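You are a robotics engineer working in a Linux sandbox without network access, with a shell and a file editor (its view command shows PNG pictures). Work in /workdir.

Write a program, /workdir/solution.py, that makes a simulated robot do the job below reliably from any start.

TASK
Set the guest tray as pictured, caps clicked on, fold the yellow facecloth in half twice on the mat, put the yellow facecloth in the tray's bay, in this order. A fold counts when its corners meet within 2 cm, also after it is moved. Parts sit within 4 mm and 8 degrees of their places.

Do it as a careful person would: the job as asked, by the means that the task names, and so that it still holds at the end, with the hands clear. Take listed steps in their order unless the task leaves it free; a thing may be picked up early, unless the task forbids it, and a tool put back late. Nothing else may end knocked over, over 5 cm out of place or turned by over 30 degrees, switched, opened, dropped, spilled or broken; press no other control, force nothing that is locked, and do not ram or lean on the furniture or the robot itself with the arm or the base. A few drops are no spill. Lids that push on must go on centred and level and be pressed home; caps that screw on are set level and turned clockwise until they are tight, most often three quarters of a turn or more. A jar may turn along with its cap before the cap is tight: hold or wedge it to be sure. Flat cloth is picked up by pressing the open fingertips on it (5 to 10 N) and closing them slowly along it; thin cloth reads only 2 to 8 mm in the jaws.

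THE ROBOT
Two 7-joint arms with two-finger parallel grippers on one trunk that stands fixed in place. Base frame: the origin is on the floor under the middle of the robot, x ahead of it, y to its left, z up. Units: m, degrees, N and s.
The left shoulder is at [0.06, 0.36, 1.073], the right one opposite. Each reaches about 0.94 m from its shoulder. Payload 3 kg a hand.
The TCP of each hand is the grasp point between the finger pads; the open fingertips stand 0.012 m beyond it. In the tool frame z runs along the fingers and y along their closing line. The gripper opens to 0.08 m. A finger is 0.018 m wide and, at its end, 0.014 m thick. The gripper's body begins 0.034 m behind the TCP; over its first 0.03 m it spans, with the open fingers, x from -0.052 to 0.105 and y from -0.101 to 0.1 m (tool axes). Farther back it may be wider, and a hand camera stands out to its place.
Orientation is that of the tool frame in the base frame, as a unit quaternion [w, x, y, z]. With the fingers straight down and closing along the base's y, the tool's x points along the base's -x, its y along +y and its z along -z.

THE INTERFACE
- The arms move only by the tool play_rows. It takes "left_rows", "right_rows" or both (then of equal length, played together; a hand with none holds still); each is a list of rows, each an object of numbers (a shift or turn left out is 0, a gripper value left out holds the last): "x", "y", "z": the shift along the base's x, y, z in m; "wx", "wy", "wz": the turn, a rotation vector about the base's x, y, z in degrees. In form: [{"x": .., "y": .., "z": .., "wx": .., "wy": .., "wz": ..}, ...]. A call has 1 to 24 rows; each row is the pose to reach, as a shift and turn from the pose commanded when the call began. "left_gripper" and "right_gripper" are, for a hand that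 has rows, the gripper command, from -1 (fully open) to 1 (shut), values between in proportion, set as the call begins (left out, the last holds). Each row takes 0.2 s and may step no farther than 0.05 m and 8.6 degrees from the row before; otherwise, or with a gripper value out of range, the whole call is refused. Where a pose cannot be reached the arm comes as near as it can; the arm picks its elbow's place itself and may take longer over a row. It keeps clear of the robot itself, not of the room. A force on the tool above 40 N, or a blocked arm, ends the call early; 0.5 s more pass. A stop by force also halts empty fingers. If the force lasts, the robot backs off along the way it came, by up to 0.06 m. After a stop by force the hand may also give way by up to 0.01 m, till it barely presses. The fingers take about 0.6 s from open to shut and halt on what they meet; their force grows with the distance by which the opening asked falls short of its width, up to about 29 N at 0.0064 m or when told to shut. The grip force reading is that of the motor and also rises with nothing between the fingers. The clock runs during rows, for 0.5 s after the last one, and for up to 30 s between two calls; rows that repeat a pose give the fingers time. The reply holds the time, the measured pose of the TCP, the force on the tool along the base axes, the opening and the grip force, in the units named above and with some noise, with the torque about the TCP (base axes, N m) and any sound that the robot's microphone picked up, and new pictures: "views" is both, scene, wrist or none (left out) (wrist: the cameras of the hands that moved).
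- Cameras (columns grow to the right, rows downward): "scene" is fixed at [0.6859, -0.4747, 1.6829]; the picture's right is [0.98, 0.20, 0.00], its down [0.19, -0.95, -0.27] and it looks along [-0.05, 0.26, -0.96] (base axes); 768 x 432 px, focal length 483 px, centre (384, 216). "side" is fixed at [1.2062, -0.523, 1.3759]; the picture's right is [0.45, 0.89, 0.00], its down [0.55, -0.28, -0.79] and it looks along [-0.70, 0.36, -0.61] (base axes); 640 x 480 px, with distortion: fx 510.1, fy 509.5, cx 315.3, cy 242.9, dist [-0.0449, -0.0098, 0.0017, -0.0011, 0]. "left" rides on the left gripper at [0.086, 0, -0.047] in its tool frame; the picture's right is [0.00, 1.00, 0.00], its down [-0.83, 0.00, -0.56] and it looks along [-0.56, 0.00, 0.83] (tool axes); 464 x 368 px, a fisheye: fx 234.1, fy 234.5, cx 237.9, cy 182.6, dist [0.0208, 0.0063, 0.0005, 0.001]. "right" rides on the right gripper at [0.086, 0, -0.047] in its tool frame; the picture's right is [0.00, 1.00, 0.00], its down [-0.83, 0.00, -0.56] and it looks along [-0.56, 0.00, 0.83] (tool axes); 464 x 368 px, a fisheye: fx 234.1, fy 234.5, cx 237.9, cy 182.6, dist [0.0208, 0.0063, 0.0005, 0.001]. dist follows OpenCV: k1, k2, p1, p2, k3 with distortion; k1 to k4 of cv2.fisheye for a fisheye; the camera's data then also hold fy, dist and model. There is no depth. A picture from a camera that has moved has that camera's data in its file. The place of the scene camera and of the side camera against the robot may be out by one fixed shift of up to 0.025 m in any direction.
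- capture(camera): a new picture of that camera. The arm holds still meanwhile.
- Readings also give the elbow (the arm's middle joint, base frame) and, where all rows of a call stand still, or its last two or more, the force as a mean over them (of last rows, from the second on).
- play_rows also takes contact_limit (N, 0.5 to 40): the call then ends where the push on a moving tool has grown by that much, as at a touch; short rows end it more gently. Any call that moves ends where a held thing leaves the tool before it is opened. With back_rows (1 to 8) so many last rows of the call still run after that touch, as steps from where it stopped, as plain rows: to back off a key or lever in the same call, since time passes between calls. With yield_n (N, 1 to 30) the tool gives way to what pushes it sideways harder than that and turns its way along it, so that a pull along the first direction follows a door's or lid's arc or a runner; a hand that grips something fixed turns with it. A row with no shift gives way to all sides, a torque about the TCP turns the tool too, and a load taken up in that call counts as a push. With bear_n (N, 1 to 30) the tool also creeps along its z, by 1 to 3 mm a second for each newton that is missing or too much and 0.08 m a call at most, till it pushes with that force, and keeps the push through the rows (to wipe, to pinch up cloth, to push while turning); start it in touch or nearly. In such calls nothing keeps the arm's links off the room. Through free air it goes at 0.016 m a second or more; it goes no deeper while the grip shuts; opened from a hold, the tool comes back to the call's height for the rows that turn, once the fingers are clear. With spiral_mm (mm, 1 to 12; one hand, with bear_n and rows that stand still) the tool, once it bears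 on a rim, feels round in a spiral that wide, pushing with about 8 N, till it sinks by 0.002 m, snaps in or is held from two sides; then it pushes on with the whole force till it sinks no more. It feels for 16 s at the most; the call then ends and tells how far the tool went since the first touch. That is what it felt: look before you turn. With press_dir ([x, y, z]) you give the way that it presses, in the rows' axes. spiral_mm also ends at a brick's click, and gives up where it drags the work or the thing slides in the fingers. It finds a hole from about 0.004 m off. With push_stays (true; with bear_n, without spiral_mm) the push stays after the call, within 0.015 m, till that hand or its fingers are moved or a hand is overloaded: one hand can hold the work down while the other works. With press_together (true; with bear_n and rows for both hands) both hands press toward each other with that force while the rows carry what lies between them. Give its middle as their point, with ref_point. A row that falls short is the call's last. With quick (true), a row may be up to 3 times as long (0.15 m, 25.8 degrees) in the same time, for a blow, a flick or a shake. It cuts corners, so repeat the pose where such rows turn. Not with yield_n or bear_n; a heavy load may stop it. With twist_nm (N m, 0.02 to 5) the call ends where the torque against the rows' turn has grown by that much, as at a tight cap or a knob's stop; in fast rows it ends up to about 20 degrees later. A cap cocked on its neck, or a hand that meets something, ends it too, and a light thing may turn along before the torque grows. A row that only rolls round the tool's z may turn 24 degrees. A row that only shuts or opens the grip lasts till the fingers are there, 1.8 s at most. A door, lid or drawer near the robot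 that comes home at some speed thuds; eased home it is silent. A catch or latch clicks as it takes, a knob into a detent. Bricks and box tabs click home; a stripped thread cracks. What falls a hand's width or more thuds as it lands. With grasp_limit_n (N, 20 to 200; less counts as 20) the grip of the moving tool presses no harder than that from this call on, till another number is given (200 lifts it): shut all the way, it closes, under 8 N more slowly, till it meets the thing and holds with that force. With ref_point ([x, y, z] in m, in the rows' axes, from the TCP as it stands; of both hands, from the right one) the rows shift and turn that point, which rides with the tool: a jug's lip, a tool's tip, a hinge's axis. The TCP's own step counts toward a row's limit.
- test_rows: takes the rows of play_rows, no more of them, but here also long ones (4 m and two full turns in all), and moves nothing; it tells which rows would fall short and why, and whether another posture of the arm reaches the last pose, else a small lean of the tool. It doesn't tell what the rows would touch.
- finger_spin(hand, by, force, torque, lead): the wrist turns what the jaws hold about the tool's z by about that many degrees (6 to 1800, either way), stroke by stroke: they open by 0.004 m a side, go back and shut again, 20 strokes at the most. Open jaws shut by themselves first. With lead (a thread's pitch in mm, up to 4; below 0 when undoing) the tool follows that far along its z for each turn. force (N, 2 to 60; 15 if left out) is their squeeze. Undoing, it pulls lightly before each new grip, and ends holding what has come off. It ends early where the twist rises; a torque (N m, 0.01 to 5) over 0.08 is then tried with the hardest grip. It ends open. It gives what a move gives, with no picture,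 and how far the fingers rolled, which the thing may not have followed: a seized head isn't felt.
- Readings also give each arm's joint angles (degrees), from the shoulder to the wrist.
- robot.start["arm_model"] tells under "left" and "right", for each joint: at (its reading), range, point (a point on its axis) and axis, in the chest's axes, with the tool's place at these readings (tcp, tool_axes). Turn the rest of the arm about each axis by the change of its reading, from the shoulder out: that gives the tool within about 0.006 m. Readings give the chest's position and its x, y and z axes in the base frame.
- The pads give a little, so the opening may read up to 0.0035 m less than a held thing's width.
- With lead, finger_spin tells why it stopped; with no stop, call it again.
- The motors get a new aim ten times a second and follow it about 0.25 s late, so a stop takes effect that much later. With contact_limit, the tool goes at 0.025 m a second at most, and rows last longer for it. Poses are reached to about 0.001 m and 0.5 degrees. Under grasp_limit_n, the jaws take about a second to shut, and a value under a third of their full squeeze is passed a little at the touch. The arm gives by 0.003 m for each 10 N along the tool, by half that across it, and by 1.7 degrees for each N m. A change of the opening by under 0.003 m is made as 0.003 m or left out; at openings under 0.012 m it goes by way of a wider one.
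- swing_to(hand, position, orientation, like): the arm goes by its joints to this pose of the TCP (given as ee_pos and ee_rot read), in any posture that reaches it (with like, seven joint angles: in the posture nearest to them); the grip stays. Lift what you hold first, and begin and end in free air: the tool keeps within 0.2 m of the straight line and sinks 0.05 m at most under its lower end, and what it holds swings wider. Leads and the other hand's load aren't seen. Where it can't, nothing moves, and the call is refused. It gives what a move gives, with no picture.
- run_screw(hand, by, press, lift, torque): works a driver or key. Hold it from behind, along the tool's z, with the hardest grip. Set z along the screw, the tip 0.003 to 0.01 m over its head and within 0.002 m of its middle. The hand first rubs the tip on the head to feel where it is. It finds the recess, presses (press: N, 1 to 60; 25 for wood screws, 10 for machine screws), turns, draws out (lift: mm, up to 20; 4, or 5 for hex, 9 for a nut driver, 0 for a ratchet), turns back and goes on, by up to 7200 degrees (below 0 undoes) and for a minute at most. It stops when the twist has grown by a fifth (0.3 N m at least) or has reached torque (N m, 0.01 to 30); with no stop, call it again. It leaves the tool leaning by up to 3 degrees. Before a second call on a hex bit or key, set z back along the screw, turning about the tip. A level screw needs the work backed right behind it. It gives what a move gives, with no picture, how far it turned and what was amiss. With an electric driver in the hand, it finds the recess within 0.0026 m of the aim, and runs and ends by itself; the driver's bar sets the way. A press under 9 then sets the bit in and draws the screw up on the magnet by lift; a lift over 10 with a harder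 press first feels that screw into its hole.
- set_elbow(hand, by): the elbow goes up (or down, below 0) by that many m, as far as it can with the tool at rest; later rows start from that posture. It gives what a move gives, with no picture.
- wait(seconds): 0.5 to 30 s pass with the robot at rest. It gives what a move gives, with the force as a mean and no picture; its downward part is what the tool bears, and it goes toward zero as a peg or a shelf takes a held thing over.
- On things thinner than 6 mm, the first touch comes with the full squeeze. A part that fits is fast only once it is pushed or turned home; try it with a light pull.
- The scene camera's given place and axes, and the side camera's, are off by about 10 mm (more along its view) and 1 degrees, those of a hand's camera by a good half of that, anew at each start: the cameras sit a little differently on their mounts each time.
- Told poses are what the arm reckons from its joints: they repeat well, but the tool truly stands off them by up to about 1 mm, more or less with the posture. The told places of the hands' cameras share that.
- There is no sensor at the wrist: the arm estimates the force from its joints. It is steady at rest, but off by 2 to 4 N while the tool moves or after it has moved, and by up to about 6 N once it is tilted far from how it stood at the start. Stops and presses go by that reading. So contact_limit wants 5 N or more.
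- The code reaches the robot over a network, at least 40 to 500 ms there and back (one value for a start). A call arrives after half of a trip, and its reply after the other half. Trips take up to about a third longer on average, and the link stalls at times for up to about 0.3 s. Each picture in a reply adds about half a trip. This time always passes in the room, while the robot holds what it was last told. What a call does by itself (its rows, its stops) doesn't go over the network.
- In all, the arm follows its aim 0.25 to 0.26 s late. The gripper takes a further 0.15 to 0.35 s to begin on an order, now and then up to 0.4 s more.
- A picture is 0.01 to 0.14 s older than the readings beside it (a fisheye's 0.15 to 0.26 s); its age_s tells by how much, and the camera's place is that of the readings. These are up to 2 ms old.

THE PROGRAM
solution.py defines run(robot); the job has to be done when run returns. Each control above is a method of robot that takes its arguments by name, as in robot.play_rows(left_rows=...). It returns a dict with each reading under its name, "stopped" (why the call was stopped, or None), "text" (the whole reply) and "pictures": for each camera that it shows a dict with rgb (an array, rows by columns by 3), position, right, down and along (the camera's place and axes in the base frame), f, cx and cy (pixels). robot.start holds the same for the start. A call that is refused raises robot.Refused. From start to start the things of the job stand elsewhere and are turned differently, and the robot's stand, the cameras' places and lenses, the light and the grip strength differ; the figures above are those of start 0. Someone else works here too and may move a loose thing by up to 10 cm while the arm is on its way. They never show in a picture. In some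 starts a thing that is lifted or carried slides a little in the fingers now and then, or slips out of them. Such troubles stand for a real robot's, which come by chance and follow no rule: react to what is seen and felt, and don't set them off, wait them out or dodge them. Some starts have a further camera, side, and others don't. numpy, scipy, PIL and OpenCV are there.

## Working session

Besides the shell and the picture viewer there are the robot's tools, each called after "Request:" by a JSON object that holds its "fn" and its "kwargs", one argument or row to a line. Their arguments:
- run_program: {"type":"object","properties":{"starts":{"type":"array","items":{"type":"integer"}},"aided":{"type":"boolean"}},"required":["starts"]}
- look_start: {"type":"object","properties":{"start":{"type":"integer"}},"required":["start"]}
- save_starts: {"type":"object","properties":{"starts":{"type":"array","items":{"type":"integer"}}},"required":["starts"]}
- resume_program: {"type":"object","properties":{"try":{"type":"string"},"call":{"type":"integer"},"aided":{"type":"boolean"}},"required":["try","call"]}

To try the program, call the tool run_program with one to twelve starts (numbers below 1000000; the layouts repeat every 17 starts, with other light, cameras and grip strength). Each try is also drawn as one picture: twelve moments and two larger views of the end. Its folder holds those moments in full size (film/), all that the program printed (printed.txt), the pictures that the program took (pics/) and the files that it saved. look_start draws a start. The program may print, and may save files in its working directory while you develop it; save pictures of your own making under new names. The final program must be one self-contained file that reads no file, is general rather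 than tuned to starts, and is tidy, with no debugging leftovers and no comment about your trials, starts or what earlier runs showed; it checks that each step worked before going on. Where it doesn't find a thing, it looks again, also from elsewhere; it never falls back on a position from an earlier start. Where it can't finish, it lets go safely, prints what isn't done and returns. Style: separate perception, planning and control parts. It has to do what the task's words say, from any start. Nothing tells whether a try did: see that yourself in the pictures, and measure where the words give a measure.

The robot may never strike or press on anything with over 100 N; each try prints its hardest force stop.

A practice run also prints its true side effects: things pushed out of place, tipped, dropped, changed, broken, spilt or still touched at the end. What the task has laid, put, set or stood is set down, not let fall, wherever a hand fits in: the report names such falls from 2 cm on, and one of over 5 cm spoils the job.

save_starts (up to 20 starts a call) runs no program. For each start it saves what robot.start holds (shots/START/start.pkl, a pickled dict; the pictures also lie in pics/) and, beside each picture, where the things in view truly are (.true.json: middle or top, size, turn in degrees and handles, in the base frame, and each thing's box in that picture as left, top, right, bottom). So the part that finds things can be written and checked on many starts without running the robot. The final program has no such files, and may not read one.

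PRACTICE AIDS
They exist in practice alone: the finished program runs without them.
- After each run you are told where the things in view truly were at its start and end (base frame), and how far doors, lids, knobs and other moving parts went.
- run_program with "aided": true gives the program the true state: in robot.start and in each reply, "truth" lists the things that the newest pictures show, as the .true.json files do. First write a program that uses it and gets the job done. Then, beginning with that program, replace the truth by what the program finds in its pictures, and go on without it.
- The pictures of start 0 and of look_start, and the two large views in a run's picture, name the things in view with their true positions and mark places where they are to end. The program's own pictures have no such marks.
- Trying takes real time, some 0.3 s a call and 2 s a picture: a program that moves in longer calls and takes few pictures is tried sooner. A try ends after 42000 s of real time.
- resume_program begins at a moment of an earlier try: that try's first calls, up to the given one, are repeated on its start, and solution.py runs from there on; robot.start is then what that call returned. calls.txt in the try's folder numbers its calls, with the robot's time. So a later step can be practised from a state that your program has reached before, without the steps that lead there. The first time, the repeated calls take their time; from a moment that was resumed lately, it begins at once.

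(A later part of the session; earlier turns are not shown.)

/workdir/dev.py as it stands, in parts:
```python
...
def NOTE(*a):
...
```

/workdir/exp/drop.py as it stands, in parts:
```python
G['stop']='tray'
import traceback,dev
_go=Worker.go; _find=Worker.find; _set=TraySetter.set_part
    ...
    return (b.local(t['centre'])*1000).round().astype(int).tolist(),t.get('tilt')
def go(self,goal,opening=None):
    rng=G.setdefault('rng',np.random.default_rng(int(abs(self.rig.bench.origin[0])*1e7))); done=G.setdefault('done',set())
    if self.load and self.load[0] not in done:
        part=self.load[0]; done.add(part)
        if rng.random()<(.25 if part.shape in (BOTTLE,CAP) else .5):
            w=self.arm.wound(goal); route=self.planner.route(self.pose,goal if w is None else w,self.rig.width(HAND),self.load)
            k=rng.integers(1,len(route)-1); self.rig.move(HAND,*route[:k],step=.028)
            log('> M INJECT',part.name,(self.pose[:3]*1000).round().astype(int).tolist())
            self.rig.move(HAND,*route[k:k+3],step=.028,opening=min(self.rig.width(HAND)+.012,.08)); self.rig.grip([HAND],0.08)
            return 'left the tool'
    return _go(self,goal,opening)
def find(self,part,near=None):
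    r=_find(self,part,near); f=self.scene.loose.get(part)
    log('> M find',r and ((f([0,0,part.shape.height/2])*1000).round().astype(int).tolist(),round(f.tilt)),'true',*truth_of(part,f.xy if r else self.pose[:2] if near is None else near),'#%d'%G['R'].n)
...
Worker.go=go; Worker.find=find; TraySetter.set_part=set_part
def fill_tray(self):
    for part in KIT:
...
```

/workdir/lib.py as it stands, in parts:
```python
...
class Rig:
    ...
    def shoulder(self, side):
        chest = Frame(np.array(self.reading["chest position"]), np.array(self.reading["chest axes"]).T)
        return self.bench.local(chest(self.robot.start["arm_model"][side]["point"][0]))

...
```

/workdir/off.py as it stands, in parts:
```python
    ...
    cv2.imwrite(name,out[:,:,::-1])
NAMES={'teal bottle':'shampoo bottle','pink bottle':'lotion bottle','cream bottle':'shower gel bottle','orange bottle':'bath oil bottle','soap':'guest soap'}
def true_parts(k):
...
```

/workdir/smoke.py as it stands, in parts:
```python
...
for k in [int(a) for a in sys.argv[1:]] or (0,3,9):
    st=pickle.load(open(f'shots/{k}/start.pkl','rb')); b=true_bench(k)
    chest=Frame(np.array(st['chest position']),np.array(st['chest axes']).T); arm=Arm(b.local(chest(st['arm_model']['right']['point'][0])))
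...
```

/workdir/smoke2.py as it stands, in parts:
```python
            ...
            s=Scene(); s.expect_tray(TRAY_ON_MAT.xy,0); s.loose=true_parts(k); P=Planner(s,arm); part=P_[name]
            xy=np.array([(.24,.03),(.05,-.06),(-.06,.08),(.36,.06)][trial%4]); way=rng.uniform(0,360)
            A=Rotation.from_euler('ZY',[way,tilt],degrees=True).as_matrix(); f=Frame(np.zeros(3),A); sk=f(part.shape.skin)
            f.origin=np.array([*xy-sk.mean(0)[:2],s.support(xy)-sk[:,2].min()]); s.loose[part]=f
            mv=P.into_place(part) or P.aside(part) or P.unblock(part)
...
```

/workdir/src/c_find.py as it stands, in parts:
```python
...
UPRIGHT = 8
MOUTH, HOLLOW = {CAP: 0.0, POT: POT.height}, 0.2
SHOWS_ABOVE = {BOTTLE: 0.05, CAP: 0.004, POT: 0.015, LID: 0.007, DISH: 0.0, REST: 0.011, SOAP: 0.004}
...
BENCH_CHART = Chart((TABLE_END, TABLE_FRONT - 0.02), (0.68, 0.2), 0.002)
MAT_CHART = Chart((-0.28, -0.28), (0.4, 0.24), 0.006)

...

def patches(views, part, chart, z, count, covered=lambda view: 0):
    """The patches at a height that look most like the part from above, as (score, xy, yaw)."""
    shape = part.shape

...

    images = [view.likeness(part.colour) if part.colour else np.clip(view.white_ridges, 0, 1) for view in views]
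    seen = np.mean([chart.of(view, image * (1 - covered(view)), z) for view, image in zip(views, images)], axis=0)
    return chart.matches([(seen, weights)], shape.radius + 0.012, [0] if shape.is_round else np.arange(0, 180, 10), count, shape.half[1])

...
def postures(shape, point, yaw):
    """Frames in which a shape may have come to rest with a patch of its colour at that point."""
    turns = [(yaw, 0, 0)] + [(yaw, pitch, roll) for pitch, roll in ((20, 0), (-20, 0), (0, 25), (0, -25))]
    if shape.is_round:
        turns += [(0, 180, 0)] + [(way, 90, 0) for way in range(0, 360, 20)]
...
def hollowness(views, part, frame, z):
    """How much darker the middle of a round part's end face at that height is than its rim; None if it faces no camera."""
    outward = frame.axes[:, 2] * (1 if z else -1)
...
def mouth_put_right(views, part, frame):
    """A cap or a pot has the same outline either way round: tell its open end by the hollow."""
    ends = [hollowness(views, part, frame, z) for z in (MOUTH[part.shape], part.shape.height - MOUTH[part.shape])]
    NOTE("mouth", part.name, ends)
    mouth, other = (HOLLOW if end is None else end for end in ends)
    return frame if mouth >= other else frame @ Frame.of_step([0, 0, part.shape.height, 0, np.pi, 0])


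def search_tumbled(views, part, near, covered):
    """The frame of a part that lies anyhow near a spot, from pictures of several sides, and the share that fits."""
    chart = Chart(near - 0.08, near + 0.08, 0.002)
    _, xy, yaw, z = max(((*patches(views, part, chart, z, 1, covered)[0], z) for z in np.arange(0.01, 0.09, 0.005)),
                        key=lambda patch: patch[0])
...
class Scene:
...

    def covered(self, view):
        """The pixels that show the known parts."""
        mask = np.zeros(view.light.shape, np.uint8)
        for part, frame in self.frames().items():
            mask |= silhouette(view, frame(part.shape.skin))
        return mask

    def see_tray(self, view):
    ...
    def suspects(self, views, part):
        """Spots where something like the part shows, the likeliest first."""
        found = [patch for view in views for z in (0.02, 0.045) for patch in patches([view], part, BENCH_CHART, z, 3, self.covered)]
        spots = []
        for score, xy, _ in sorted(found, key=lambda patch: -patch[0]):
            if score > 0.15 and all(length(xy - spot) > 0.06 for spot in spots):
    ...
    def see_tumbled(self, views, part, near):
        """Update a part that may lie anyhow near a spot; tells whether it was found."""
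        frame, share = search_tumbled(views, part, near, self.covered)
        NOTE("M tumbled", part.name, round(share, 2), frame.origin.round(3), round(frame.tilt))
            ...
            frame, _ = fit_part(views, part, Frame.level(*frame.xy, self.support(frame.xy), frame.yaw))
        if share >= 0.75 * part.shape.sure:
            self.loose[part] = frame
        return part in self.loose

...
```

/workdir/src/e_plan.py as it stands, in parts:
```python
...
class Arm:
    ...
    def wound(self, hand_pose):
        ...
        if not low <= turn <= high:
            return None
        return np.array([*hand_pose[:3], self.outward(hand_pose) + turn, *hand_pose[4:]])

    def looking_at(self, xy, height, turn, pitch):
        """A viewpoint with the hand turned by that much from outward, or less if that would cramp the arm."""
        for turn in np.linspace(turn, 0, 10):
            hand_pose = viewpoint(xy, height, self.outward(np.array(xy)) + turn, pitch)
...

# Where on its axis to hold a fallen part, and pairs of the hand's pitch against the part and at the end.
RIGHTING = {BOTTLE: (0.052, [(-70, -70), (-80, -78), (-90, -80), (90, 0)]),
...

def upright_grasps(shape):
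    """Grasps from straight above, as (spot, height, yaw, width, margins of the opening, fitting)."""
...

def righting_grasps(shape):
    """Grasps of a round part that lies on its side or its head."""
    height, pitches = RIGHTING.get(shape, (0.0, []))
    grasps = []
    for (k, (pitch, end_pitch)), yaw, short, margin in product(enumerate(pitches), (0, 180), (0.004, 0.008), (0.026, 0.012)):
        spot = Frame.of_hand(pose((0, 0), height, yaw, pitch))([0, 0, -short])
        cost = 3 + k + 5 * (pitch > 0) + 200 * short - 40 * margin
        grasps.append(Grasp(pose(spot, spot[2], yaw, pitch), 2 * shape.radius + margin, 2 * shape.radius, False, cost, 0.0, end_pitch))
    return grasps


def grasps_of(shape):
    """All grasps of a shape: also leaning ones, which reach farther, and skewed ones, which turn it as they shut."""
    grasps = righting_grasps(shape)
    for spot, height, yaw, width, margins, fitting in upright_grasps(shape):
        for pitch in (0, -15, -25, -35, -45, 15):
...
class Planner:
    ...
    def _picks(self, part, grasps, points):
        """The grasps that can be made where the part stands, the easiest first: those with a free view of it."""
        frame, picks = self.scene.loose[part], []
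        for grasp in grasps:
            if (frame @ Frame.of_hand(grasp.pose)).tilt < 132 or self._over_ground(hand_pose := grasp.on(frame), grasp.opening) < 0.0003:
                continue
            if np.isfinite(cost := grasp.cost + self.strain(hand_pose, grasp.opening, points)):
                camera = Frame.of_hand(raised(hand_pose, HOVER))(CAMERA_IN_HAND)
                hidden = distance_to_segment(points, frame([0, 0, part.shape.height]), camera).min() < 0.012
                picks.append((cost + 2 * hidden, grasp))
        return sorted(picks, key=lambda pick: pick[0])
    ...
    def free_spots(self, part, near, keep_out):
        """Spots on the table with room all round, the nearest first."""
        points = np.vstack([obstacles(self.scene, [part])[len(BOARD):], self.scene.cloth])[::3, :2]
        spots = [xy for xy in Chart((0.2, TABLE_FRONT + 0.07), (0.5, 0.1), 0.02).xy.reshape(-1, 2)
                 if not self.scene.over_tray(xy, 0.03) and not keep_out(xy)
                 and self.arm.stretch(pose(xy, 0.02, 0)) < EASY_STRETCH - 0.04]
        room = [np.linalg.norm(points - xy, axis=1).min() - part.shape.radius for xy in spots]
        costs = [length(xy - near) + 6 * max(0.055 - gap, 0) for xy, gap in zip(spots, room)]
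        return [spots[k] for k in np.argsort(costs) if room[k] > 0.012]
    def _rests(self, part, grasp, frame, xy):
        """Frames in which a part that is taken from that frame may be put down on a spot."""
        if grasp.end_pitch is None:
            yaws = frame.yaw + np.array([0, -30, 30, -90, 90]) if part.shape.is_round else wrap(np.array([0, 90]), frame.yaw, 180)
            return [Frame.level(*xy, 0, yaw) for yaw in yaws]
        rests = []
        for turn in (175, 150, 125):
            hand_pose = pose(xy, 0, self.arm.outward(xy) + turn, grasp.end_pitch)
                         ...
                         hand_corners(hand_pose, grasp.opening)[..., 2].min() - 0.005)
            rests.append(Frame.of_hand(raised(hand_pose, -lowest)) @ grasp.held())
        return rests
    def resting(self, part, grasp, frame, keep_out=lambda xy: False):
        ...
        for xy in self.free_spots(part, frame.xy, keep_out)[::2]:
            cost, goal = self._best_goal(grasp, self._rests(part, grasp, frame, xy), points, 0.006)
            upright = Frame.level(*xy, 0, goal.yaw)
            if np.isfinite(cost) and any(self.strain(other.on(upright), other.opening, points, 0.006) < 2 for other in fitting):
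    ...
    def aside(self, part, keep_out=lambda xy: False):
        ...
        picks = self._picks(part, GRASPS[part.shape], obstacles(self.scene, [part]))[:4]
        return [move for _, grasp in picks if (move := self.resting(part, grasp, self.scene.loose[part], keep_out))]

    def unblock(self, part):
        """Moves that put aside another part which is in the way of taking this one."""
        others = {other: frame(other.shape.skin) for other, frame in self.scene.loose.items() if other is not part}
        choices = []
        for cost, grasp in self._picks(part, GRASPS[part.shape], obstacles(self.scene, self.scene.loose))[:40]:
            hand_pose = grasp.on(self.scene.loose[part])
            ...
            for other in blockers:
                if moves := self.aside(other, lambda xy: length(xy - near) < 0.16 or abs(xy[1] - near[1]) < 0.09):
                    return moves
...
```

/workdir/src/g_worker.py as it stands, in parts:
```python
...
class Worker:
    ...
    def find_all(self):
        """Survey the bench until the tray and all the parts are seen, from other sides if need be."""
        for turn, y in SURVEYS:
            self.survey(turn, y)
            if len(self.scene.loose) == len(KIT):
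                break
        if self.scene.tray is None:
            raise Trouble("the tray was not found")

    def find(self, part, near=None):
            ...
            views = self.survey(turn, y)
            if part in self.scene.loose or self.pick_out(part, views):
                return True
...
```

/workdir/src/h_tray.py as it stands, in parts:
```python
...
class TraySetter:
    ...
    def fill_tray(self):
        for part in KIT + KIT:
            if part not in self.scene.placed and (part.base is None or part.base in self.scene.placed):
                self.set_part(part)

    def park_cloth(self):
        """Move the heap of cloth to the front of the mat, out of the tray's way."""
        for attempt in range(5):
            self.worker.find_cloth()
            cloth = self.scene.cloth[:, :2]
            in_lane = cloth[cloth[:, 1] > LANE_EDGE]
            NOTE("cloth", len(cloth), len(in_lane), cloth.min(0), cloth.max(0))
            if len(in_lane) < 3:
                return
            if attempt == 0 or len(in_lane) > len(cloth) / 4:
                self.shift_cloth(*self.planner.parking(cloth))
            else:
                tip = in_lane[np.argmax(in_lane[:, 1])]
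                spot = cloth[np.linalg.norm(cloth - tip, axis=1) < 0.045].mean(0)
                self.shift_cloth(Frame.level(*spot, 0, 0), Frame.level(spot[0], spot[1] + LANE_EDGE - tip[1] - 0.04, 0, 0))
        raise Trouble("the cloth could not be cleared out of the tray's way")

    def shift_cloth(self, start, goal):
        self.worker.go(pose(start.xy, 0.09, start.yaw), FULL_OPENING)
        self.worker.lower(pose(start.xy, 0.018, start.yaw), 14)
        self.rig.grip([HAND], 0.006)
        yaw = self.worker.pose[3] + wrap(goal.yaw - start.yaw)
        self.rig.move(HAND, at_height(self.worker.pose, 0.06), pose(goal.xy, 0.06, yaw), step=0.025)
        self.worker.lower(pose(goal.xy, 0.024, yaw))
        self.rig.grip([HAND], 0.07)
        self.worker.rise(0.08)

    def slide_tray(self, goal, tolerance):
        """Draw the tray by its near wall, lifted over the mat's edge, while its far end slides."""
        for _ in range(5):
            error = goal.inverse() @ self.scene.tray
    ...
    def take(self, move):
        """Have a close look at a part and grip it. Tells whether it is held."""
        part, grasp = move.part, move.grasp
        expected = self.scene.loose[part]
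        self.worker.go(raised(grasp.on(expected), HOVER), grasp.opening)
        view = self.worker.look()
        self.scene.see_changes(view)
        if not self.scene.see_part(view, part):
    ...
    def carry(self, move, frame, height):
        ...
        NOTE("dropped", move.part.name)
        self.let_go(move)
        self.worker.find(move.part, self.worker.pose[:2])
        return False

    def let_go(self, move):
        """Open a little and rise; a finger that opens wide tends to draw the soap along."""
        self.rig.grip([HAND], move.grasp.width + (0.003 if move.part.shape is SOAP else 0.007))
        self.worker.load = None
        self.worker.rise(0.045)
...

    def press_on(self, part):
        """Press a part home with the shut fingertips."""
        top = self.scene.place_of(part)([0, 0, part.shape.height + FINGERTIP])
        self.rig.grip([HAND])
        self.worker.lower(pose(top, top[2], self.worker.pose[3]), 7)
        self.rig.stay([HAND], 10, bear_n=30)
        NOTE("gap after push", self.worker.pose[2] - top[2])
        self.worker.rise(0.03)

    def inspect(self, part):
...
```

```bash
cd /workdir && ./py - <<'EOF'
from ed import *
# perception
sub('c_find.py','MOUTH, HOLLOW = {CAP: 0.0, POT: POT.height}, 0.2','MOUTH, HOLLOW = {CAP: 0.0, POT: POT.height}, 0.4',
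'''    turns = [(yaw, 0, 0)] + [(yaw, pitch, roll) for pitch, roll in ((20, 0), (-20, 0), (0, 25), (0, -25))]
''','''    turns = [(yaw, 0, 0)] + [turn for tilt in (-55, -22, 22, 55) for turn in ((yaw, tilt, 0), (yaw, 0, tilt))]
''',
'''    """How much darker the middle of a round part's end face at that height is than its rim; None if it faces no camera."""''',
'''    """How uneven a round part's end face at that height looks; undecided if it faces no camera."""''',
'''        return None
    view = views[int(np.argmax(facing))]
    image = view.light + 0.5 * view.likeness(part.colour)
    rim, middle = (view.sample(image, view.project(frame(circle(share * part.shape.radius, z))), 0) for share in (0.85, 0.4))
    return float(np.median(rim) - np.percentile(middle, 25))
''','''        return HOLLOW
    view = views[int(np.argmax(facing))]
    pixels = view.project(frame(np.vstack([circle(share * part.shape.radius, z) for share in (0.25, 0.5, 0.7, 0.85)])))
    return sum(np.ptp(np.percentile(view.sample(image, pixels, 0), [12, 88])) for image in (view.light, view.likeness(part.colour)))
''',
'''    ends = [hollowness(views, part, frame, z) for z in (MOUTH[part.shape], part.shape.height - MOUTH[part.shape])]
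    NOTE("mouth", part.name, ends)
    mouth, other = (HOLLOW if end is None else end for end in ends)
''','''    mouth, other = (hollowness(views, part, frame, z) for z in (MOUTH[part.shape], part.shape.height - MOUTH[part.shape]))
    NOTE("mouth", part.name, mouth, other)
''',
'''    def covered(self, view):
        """The pixels that show the known parts."""
        mask = np.zeros(view.light.shape, np.uint8)
        for part, frame in self.frames().items():
            mask |= silhouette(view, frame(part.shape.skin))
        return mask
''','''    def covered(self, view, colour=None):
        """The pixels that show the known parts, or those of one colour."""
        mask = np.zeros(view.light.shape, np.uint8)
        for part, frame in self.frames().items():
            if colour in (None, part.colour):
                mask |= silhouette(view, frame(part.shape.skin))
        return mask

    def misleading(self, view, part):
        """The pixels in which something else may be taken for the part."""
        mask = 1 - silhouette(view, WORK_AREA)
        if part.colour in (None, "cream"):
            return mask | self.covered(view) | cloth_mask(view)
        return mask | self.covered(view, part.colour)
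''',
'''        found = [patch for view in views for z in (0.02, 0.045) for patch in patches([view], part, BENCH_CHART, z, 3, self.covered)]
        spots = []
''','''        spots = [self.loose.pop(part).xy] if part in self.loose else []
        found = [patch for view in views for z in (0.02, 0.045)
                 for patch in patches([view], part, BENCH_CHART, z, 3, [self.misleading(view, part)])]
''',
'''search_tumbled(views, part, near, self.covered)''','''search_tumbled(views, part, near, [self.misleading(view, part) for view in views])''',
'''        if share >= 0.75 * part.shape.sure:
            self.loose[part] = frame
        return part in self.loose''','''        if share >= 0.95 * part.shape.sure and -0.004 < frame(part.shape.skin)[:, 2].min() < 0.06:
            self.loose[part] = frame
        return part in self.loose''',
'''def search_tumbled(views, part, near, covered):''','''def search_tumbled(views, part, near, masks):''',
'''chart, z, 1, covered)[0]''','''chart, z, 1, masks)[0]''',
'''def patches(views, part, chart, z, count, covered=lambda view: 0):
    """The patches at a height that look most like the part from above, as (score, xy, yaw)."""''',
'''def patches(views, part, chart, z, count, masks=(0,)):
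    """The patches at a height that look most like the part from above, as (score, xy, yaw); masked pixels are left out."""''',
'''image * (1 - covered(view)), z) for view, image in zip(views, images)]''','''image * (1 - mask), z) for view, image, mask in zip(views, images, masks)]''',
'''MAT_CHART = ''','''WORK_AREA = resample(rectangle(0.43, 0.198, 0.01, (0.25, -0.012)), 0.02)
MAT_CHART = ''')
sub('g_worker.py','''            if part in self.scene.loose or self.pick_out(part, views):''','''            if self.pick_out(part, views):''',
'''        for turn, y in SURVEYS:
            views = self.survey(turn, y)
            if self.pick_out(part, views):
                return True
        return False
''','''        return any(self.pick_out(part, self.survey(turn, y)) for turn, y in SURVEYS)
''')
# grasps
between('e_plan.py','# Where on its axis to hold a fallen part','def upright_grasps','''# For a fallen part: where on its axis to hold it, how far the hand may lean as it puts it down,
# and from what tilt the part comes to stand by itself.
RIGHTING = {BOTTLE: (0.052, -80, 10), POT: (0.036, -62, 28), CAP: (0.0085, -52, 38), LID: (0.011, -75, 45)}


''')
between('e_plan.py','def righting_grasps','def grasps_of','''def righting_grasps(shape):
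    """Grasps of a round part that lies on its side or its head: to stand it up, or else to lay it down in a handier way."""
    height, steepest, settles = RIGHTING[shape]
    grasps = []
    for pitch, yaw, short, margin in product((-150, -130, -105, -90, -80, -70, -57, 70, 90), range(0, 360, 20), (0.004, 0.008), (0.026, 0.012)):
        stands = -pitch <= settles - steepest and pitch < 0
        end_pitch = max(pitch if stands else pitch - 90 * np.sign(pitch), steepest)
        spot = Frame.of_hand(pose((0, 0), shape.height - height if pitch < -120 else height, yaw, pitch))([0, 0, -short])
        cost = (3 + abs(pitch + 65) / 10 if stands else 11) + 200 * short - 40 * margin
        grasps.append(Grasp(pose(spot, spot[2], yaw, pitch), 2 * shape.radius + margin, 2 * shape.radius, False, cost, 0.0, end_pitch))
    return grasps


''')
sub('e_plan.py','''    grasps = righting_grasps(shape)
''','''    grasps = righting_grasps(shape) if shape.is_round else []
''','''            if (frame @ Frame.of_hand(grasp.pose)).tilt < 132 or self._over_ground(hand_pose := grasp.on(frame), grasp.opening) < 0.0003:
                continue
''','''            lean = 180 - (frame @ Frame.of_hand(grasp.pose)).tilt
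            if lean > 48 or self._over_ground(hand_pose := grasp.on(frame), grasp.opening) < 0.0003:
                continue
''','''picks.append((cost + 2 * hidden, grasp))''','''picks.append((cost + 2 * hidden + abs(hand_pose[5]) / 12, grasp))''')
# tray
sub('h_tray.py','''            if part not in self.scene.placed and (part.base is None or part.base in self.scene.placed):
''','''            if [other for other in self.missing() if other.place[:2] == part.place[:2]][:1] == [part]:
''')
between('h_tray.py','    def park_cloth','    def slide_tray','''    def park_cloth(self):
        """Move the heap of cloth to the front of the mat, and turn over what still reaches into the tray's way."""
        for attempt in range(8):
            self.worker.find_cloth()
            cloth = self.scene.cloth[:, :2]
            in_lane = cloth[cloth[:, 1] > LANE_EDGE]
            NOTE("cloth", len(cloth), len(in_lane), cloth.min(0), cloth.max(0))
            if len(in_lane) < 3:
                return
            if attempt == 0 or len(in_lane) > len(cloth) / 4:
                self.shift_cloth(*self.planner.parking(cloth), 0.06)
            else:
                tip = cloth[np.linalg.norm(cloth - in_lane[np.argmax(in_lane[:, 1])], axis=1) < 0.04].mean(0)
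                goal = np.array([np.clip(cloth[:, 0].mean(), -0.08, 0.02), TABLE_FRONT + 0.07])
                self.shift_cloth(*(Frame.level(*xy, 0, heading(goal - tip) + 90) for xy in (tip, goal)), 0.11)
        raise Trouble("the cloth could not be cleared out of the tray's way")

    def shift_cloth(self, start, goal, arch):
        self.worker.go(pose(start.xy, 0.09, start.yaw), FULL_OPENING)
        self.worker.lower(pose(start.xy, 0.018, start.yaw), 14)
        self.rig.grip([HAND], 0.006)
        if not self.rig.holds_something(HAND):
            self.rig.grip([HAND])
        lifted, end = at_height(self.worker.pose, 0.06), pose(goal.xy, 0.06, self.worker.pose[3] + wrap(goal.yaw - start.yaw))
        self.rig.move(HAND, lifted, at_height((lifted + end) / 2, arch), end, step=0.025)
        self.worker.lower(at_height(end, 0.024))
        self.rig.grip([HAND], 0.07)
        self.worker.rise(0.08)

''')
sub('h_tray.py','''                self.let_go(move)
                if part.shape is CAP and self.rig.snaps == snaps:
                    self.press_on(part)
                self.inspect(part)
                if part.shape is CAP and self.rig.snaps == snaps and part in self.scene.placed:
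                    self.scene.loose[part] = self.scene.tray @ self.scene.placed.pop(part)
                return
''','''                self.let_go(move)
                return self.click_on(part, snaps) if part.shape is CAP else self.inspect(part)
''','''    def press_on(self, part):
        """Press a part home with the shut fingertips."""
        top = self.scene.place_of(part)([0, 0, part.shape.height + FINGERTIP])
        self.rig.grip([HAND])
        self.worker.lower(pose(top, top[2], self.worker.pose[3]), 7)
        self.rig.stay([HAND], 10, bear_n=30)
        NOTE("gap after push", self.worker.pose[2] - top[2])
        self.worker.rise(0.03)
''','''    def click_on(self, cap, snaps):
        """A cap is in place once a further click has been heard; if none has, press it with the shut fingertips."""
        place = self.scene.place_of(cap)
        if self.rig.snaps == snaps:
            top = place([0, 0, CAP.height + FINGERTIP])
            self.rig.grip([HAND])
            self.worker.lower(pose(top, top[2], self.worker.pose[3]), 7)
            self.rig.stay([HAND], 10, bear_n=30)
            NOTE("gap after push", self.worker.pose[2] - top[2])
            self.worker.rise(0.03)
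        if self.rig.snaps > snaps:
            self.scene.placed[cap] = self.scene.tray.inverse() @ place
        self.worker.find_tray()
''')
EOF
python build.py dev; sed -i 's/xy=np.array(\[(.24,.03),(.05,-.06),(-.06,.08),(.36,.06)\]/xy=np.array([(.26,.06),(.1,.06),(-.06,.08),(.42,.08)]/; s/\*xy-sk.mean(0)\[:2\],s.support(xy)-/*xy-sk.mean(0)[:2],s.support(xy)+.008*(trial%4==1)-/' smoke2.py; ./py smoke2.py
```

```text
0 teal bottle 90 5s -153:o0>0 67:70>90 -28:NONE -13:-130>90 -89:90>89 -60:o0>0 175:-70>0 -116:o0>0
0 teal cap 90 27s 173:NONE -52:o0>0 -109:NONE -18:-105>90 -73:90>89 -17:NONE -140:NONE 43:NONE
0 teal cap 180 1s -71:NONE 165:NONE 64:NONE 132:NONE -12:NONE 15:o0>0 -161:NONE -146:NONE
0 cotton pot 90 4s -161:-105>90 108:NONE -44:NONE -26:-105>90 -135:-105>90 -155:NONE -155:NONE 120:70>90
0 cotton pot 180 7s 26:o0>0 -129:o0>0 146:NONE 92:o0>0 152:o0>0 -69:o0>0 -66:NONE 109:o0>0
0 pot lid 180 2s -176:NONE 86:o0>0 170:NONE 102:NONE 118:NONE -68:o0>0 38:NONE -155:NONE
3 teal bottle 90 3s -23:-90>9 -127:-90>9 -160:-70>0 41:90>89 -97:70>90 -45:-70>0 37:90>89 9:90>89
3 teal cap 90 3s 108:-80>28 -140:-90>37 0:-70>17 -25:-80>27 92:-80>28 4:-70>17 -51:-80>28 164:-90>37
3 teal cap 180 1s 54:NONE 175:o0>0 -11:NONE -65:NONE 78:NONE -28:NONE 142:NONE -70:NONE
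3 cotton pot 90 3s 105:-80>18 -83:-80>18 96:-70>7 108:-90>27 169:-105>90 -68:-80>18 -102:-70>7 121:-90>27
3 cotton pot 180 3s -140:-150>90 112:-150>90 106:-150>90 -121:-150>90 95:-150>90 -162:-150>90 172:-150>90 -68:-150>90
3 pot lid 180 2s -12:NONE -164:o0>0 -109:NONE -56:NONE -48:NONE -115:o0>0 -90:NONE -59:NONE
9 teal bottle 90 3s -4:-105>90 -80:-70>0 -124:-70>0 -113:NONE 114:o0>0 13:-70>0 -156:-70>0 -76:NONE
9 teal cap 90 6s 37:o0>0 123:NONE 74:70>90 -74:NONE -43:o0>0 -166:NONE 136:NONE -39:o0>0
9 teal cap 180 2s -159:NONE -64:o0>0 -171:NONE 135:NONE -83:NONE -46:o0>0 -141:NONE -25:NONE
9 cotton pot 90 3s 65:70>90 84:NONE -96:-70>8 152:NONE 35:70>90 16:NONE -125:-70>8 31:NONE
9 cotton pot 180 9s -13:o0>0 33:o0>0 126:NONE 150:NONE -126:o0>0 131:o0>0 19:NONE 99:NONE
9 pot lid 180 2s -123:NONE 155:o0>0 -99:NONE 83:NONE 140:NONE 143:o0>0 -139:NONE 2:NONE
```

```bash
cd /workdir && cat > smoke2.py <<'EOF'
from off import *
import time,pickle
P_={p.name:p for p in KIT}
rng=np.random.default_rng(0)
for k in (0,8,3,9):
    st=pickle.load(open(f'shots/{k}/start.pkl','rb')); b=true_bench(k)
    chest=Frame(np.array(st['chest position']),np.array(st['chest axes']).T); arm=Arm(b.local(chest(st['arm_model']['right']['point'][0])))
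    for name,tilt in (('teal bottle',90),('cream bottle',90),('teal cap',90),('teal cap',180),('cotton pot',90),('pot lid',180)):
        out=[];t0=time.time()
        for trial in range(8):
            s=Scene(); s.expect_tray(TRAY_ON_MAT.xy,0); s.loose=true_parts(k); P=Planner(s,arm); part=P_[name]
            for p in KIT[:KIT.index(part)]: s.forget(p); s.placed[p]=Frame.level(*p.place,0)
            xy=np.array([(.26,.06),(.1,.06) if part.shape is BOTTLE else (.1,-.05),(-.06,.08),(.42,.08)][trial%4]); way=rng.uniform(0,360)
            A=Rotation.from_euler('ZY',[way,tilt],degrees=True).as_matrix(); f=Frame(np.zeros(3),A); sk=f(part.shape.skin)
            f.origin=np.array([*xy-sk.mean(0)[:2],s.support(xy)+.008*(trial%4==1 and part.shape is BOTTLE)-sk[:,2].min()]); s.loose[part]=f
            mv=P.into_place(part) or P.aside(part) or P.unblock(part)
            w=wrap(way-arm.outward(xy))
            out.append('%d:'%w+('NONE(%d)'%len(P._picks(part,GRASPS[part.shape],obstacles(s,[part]))) if not mv else '%s%d>%d'%('' if mv[0].part is part else 'o',mv[0].grasp.pose[4],mv[0].goal.tilt)))
        print(k,name,tilt,'%.0fs'%(time.time()-t0),' '.join(out),flush=True)
EOF
./py smoke2.py
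```

```text
0 teal bottle 90 5s -153:o0>0 67:70>90 -28:NONE(18) -13:-130>90 -89:90>89 -60:o0>0 175:-70>0 -116:o0>0
0 cream bottle 90 4s 173:90>89 -52:70>90 -109:NONE(0) -18:-130>90 -73:o0>0 -17:NONE(0) -140:-70>0 43:NONE(0)
0 teal cap 90 2s -71:-80>28 177:-80>28 64:NONE(0) 132:70>90 -12:-70>18 26:90>89 -161:-80>27 -146:o0>0
0 teal cap 180 1s -161:NONE(0) 120:NONE(0) -44:NONE(0) -26:NONE(0) -135:NONE(0) -143:NONE(0) -155:NONE(0) 120:NONE(0)
0 cotton pot 90 2s 26:70>90 -118:-70>8 146:-70>8 92:-90>28 152:90>89 -57:-70>7 -66:-90>28 109:-90>28
0 pot lid 180 1s -176:NONE(0) 98:NONE(0) 170:NONE(0) 102:NONE(0) 118:NONE(0) -57:NONE(0) 38:NONE(0) -155:NONE(0)
8 teal bottle 90 4s 0:NONE(12) -98:-105>90 -128:NONE(16) 60:NONE(0) -74:70>90 -16:-70>0 69:70>90 28:NONE(0)
8 cream bottle 90 6s 132:NONE(20) -111:o0>0 31:NONE(0) -7:o0>0 115:NONE(20) 33:NONE(0) -19:70>90 -176:o0>0
8 teal cap 90 2s 77:90>89 -146:-70>17 19:90>89 -46:NONE(0) 101:90>89 9:-80>28 174:-80>28 -52:NONE(0)
8 teal cap 180 1s 128:NONE(0) -44:NONE(0) 128:NONE(0) 127:NONE(0) -166:NONE(0) -30:NONE(0) -70:NONE(0) 139:NONE(0)
8 cotton pot 90 2s -117:-70>8 150:-70>8 138:-70>8 -103:-80>18 119:70>90 -123:-70>8 -155:-70>8 -50:-105>90
8 pot lid 180 1s 11:NONE(0) -125:NONE(0) -78:NONE(0) -37:NONE(0) -24:NONE(0) -77:NONE(0) -58:NONE(0) -41:NONE(0)
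3 teal bottle 90 6s 0:-90>9 -76:o0>0 -123:-70>0 -108:-90>9 119:-80>0 16:-70>0 -155:-70>0 -72:o0>0
3 cream bottle 90 7s 42:70>89 127:o0>0 75:70>90 -69:o0>0 -38:-70>0 -163:-90>10 137:-80>0 -34:NONE(20)
3 teal cap 90 2s -154:NONE(0) -55:-80>28 -170:-70>18 140:-70>17 -78:-70>18 -37:-80>28 -140:NONE(0) -20:-80>28
3 teal cap 180 1s 70:NONE(0) 93:NONE(0) -96:NONE(0) 157:NONE(0) 39:NONE(0) 25:NONE(0) -124:NONE(0) 36:NONE(0)
3 cotton pot 90 2s -8:-80>17 42:90>89 127:-70>7 154:-70>8 -121:-70>8 140:-70>7 20:-80>18 104:-80>18
3 pot lid 180 1s -118:NONE(0) 164:NONE(0) -98:NONE(0) 88:NONE(0) 145:NONE(0) 152:NONE(0) -138:NONE(0) 7:NONE(0)
9 teal bottle 90 5s 88:o0>0 -102:-70>0 -69:NONE(20) -113:NONE(0) 91:o0>0 -131:-70>0 -81:NONE(20) 82:NONE(0)
9 cream bottle 90 6s -29:NONE(18) 164:NONE(0) 13:NONE(0) -156:o0>0 -78:-70>0 -24:-130>90 -133:NONE(0) -28:o0>0
9 teal cap 90 2s 78:90>89 88:-80>28 91:-80>28 -57:-130>90 -138:-70>17 44:90>89 12:NONE(0) -98:NONE(0)
9 teal cap 180 1s -100:NONE(0) 117:NONE(0) 39:NONE(0) -51:NONE(0) 55:NONE(0) 0:NONE(0) -127:NONE(0) -116:NONE(0)
9 cotton pot 90 2s -177:-70>8 -81:-70>8 -111:-90>28 -140:-70>8 -108:-70>7 22:90>89 -33:90>89 -168:-70>7
9 pot lid 180 1s -160:NONE(0) -6:NONE(0) 57:NONE(0) -81:NONE(0) 143:NONE(0) 141:NONE(0) -14:NONE(0) 139:NONE(0)
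```

```bash
cd /workdir && ./py - <<'EOF'
from ed import *
sub('e_plan.py','BOTTLE: (0.052, -80, 10)','BOTTLE: (0.055, -80, 10)','product((-150, -130,','product((-165, -150, -130,',
'''        """Spots on the table with room all round, the nearest first."""''','''        """Spots on the table or in the tray's bay with room all round, the nearest first."""''',
'''        spots = [xy for xy in Chart((0.2, TABLE_FRONT + 0.07), (0.5, 0.1), 0.02).xy.reshape(-1, 2)
                 if not self.scene.over_tray(xy, 0.03) and not keep_out(xy)
                 and self.arm.stretch(pose(xy, 0.02, 0)) < EASY_STRETCH - 0.04]
''','''        on_table = Chart((0.2, TABLE_FRONT + 0.07), (0.5, 0.1), 0.02).xy.reshape(-1, 2)
        in_bay = self.scene.tray(with_height(Chart((-0.04, -0.04), (0.05, 0.05), 0.04).xy.reshape(-1, 2), 0))[:, :2]
        spots = [xy for xy in [*on_table[~self.scene.over_tray(on_table, 0.03)], *in_bay]
                 if not keep_out(xy) and self.arm.stretch(pose(xy, 0.02, 0)) < EASY_STRETCH - 0.04]
''',
'''        costs = [length(xy - near) + 6 * max(0.055 - gap, 0) for''','''        costs = [length(xy - near) + 6 * max(0.055 - gap, 0) + 0.2 * self.scene.over_tray(xy) for''',
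'''        if grasp.end_pitch is None:
            yaws''','''        ground = self.scene.support(xy)
        if grasp.end_pitch is None:
            yaws''','''return [Frame.level(*xy, 0, yaw) for yaw in yaws]''','''return [Frame.level(*xy, ground, yaw) for yaw in yaws]''',
'''for turn in (175, 150, 125):''','''for turn in (175, 195, 150, 125, 100):''',
'''raised(hand_pose, -lowest)''','''raised(hand_pose, ground - lowest)''',
'''self._rests(part, grasp, frame, xy), points, 0.006)
            upright = Frame.level(*xy, 0, goal.yaw)''','''self._rests(part, grasp, frame, xy), points, 0.004)
            upright = Frame.level(*xy, self.scene.support(xy), goal.yaw)''',
'''        frame, picks = self.scene.loose[part], []''','''        frame, picks = self.scene.frames()[part], []''',
'''self.resting(part, grasp, self.scene.loose[part], keep_out))]''','''self.resting(part, grasp, self.scene.frames()[part], keep_out))]''',
'''        others = {other: frame(other.shape.skin) for other, frame in self.scene.loose.items() if other is not part}
''','''        laden = [other.base for other in self.scene.placed]
        others = {other: frame(other.shape.skin) for other, frame in self.scene.frames().items()
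                  if other is not part and (other in self.scene.loose or (other.shape is BOTTLE and other not in laden))}
''','''obstacles(self.scene, self.scene.loose))[:40]''','''obstacles(self.scene, [part, *others]))[:40]''',
'''length(xy - near) < 0.16 or abs(xy[1] - near[1]) < 0.09)''','''length(xy - near) < 0.16 or (abs(xy[1] - near[1]) < 0.09 and near[0] > 0.3))''')
sub('h_tray.py','''        part, grasp = move.part, move.grasp
        expected = self.scene.loose[part]
''','''        part, grasp = move.part, move.grasp
        expected = self.scene.frames()[part]
        self.scene.forget(part)
        self.scene.loose[part] = expected
''')
sub('i_cloth.py','SLIDE_PRESS, ROUNDS = 6, 3','SLIDE_PRESS, ROUNDS = 6, 3')
EOF
python build.py dev; sed -i "s/,('teal cap',90),('teal cap',180),('cotton pot',90),('pot lid',180))/,('teal cap',180))/" smoke2.py; ./py smoke2.py; ./py smoke.py 1 9 | sed 's/ n[0-9]*\/[0-9]* z[0-9]* L[0-9]*\/[0-9]*//g'
```

```text
0 teal bottle 90 6s -153:o0>0 67:70>90 -28:NONE(18) -13:-130>90 -89:90>89 -60:o0>0 175:-70>0 -116:o0>0
0 cream bottle 90 3s 173:90>89 -52:70>90 -109:-70>0 -18:-130>90 -73:-80>0 -17:o0>0 -140:-70>0 43:NONE(0)
0 teal cap 180 3s -71:-165>113 177:-165>113 64:-165>113 132:-165>113 -12:-165>113 26:-165>113 -161:-165>113 -146:-165>113
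8 teal bottle 90 5s -168:-105>90 100:o0>0 -52:NONE(22) -32:-130>90 -143:o0>0 -163:-70>0 -164:-70>0 114:NONE(0)
8 cream bottle 90 5s 18:90>89 -138:o0>0 137:-70>0 85:NONE(0) 144:o0>0 -77:70>90 -75:o0>0 102:NONE(0)
8 teal cap 180 3s 175:-165>112 87:-165>113 162:-165>113 95:NONE(0) 110:-165>112 -67:-165>112 29:-165>113 -161:NONE(0)
3 teal bottle 90 3s -23:-90>9 -127:-105>90 -160:-70>0 41:90>89 -97:70>90 -45:-70>0 37:90>89 9:90>89
3 cream bottle 90 6s 108:-80>0 -140:-90>10 0:o0>0 -25:-90>10 92:-90>10 4:o0>0 -51:90>89 164:-90>9
3 teal cap 180 3s 54:-165>113 -179:-165>113 -11:-165>113 -65:-165>113 78:-165>113 -23:-165>113 142:-165>113 -70:-165>113
9 teal bottle 90 5s 100:o0>0 -86:-70>0 95:-70>0 103:NONE(0) 165:o0>0 -72:-70>0 -103:NONE(14) 116:70>90
9 cream bottle 90 4s -145:-80>0 108:-90>10 105:-70>0 -126:o0>0 91:-90>10 -165:-70>0 171:-70>0 -73:NONE(0)
9 teal cap 180 2s -16:-165>113 -163:-165>113 -110:-165>113 -60:-165>113 -52:-165>113 -115:-165>113 -91:-165>113 -64:-165>113
1 6s tbo | pbo | cbo | obo | tca | pca | cca | oca | cpo~ | sdi~ | sdi | sso~ | sre~ | sre | sso | cpo | pli
9 5s tbo | pbo | cbo | obo | tca | pca | cca | oca | sdi | sre | sso~ | sso | cpo | pli
```

```bash
cd /workdir && ./py - <<'EOF'
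s=open('exp/drop.py').read()
a=s.index('def go('); b=s.index('def find(')
s=s[:a]+'''def go(self,goal,opening=None):
    rng=G.setdefault('rng',np.random.default_rng(int(abs(self.rig.bench.origin[0])*1e7)))
    if 'victim' not in G: G['victim']=rng.choice(['orange bottle','pink bottle','orange cap','cotton pot','','cream bottle'])
    if self.load and self.load[0].name==G['victim']:
        part=self.load[0]; G['victim']=''; xy=np.array([.27,.05]); yaw=self.arm.outward(xy)+rng.uniform(120,190)
        _go(self,pose(xy,.2,yaw)); _go(self,pose(xy,.2,yaw,-62 if part.shape is not BOTTLE else -35))
        p=self.pose
        z=next(z for z in np.arange(.045,.2,.005) if clearance(self.arm,at_height(p,z),.08,obstacles(self.scene))>.004)
        self.rig.move(HAND,at_height(p,max(z,.06*(part.shape is BOTTLE))),step=.02); log('> M INJECT',part.name,z)
        self.rig.grip([HAND],0.08); self.rig.move(HAND,p)
        return 'left the tool'
    return _go(self,goal,opening)
'''+s[b:s.index('def fill_tray')]
open('exp/topple.py','w').write(s.replace("G['stop']='tray'\n",""))
EOF
python build.py exp/topple.py
```

```text
(no output)
```

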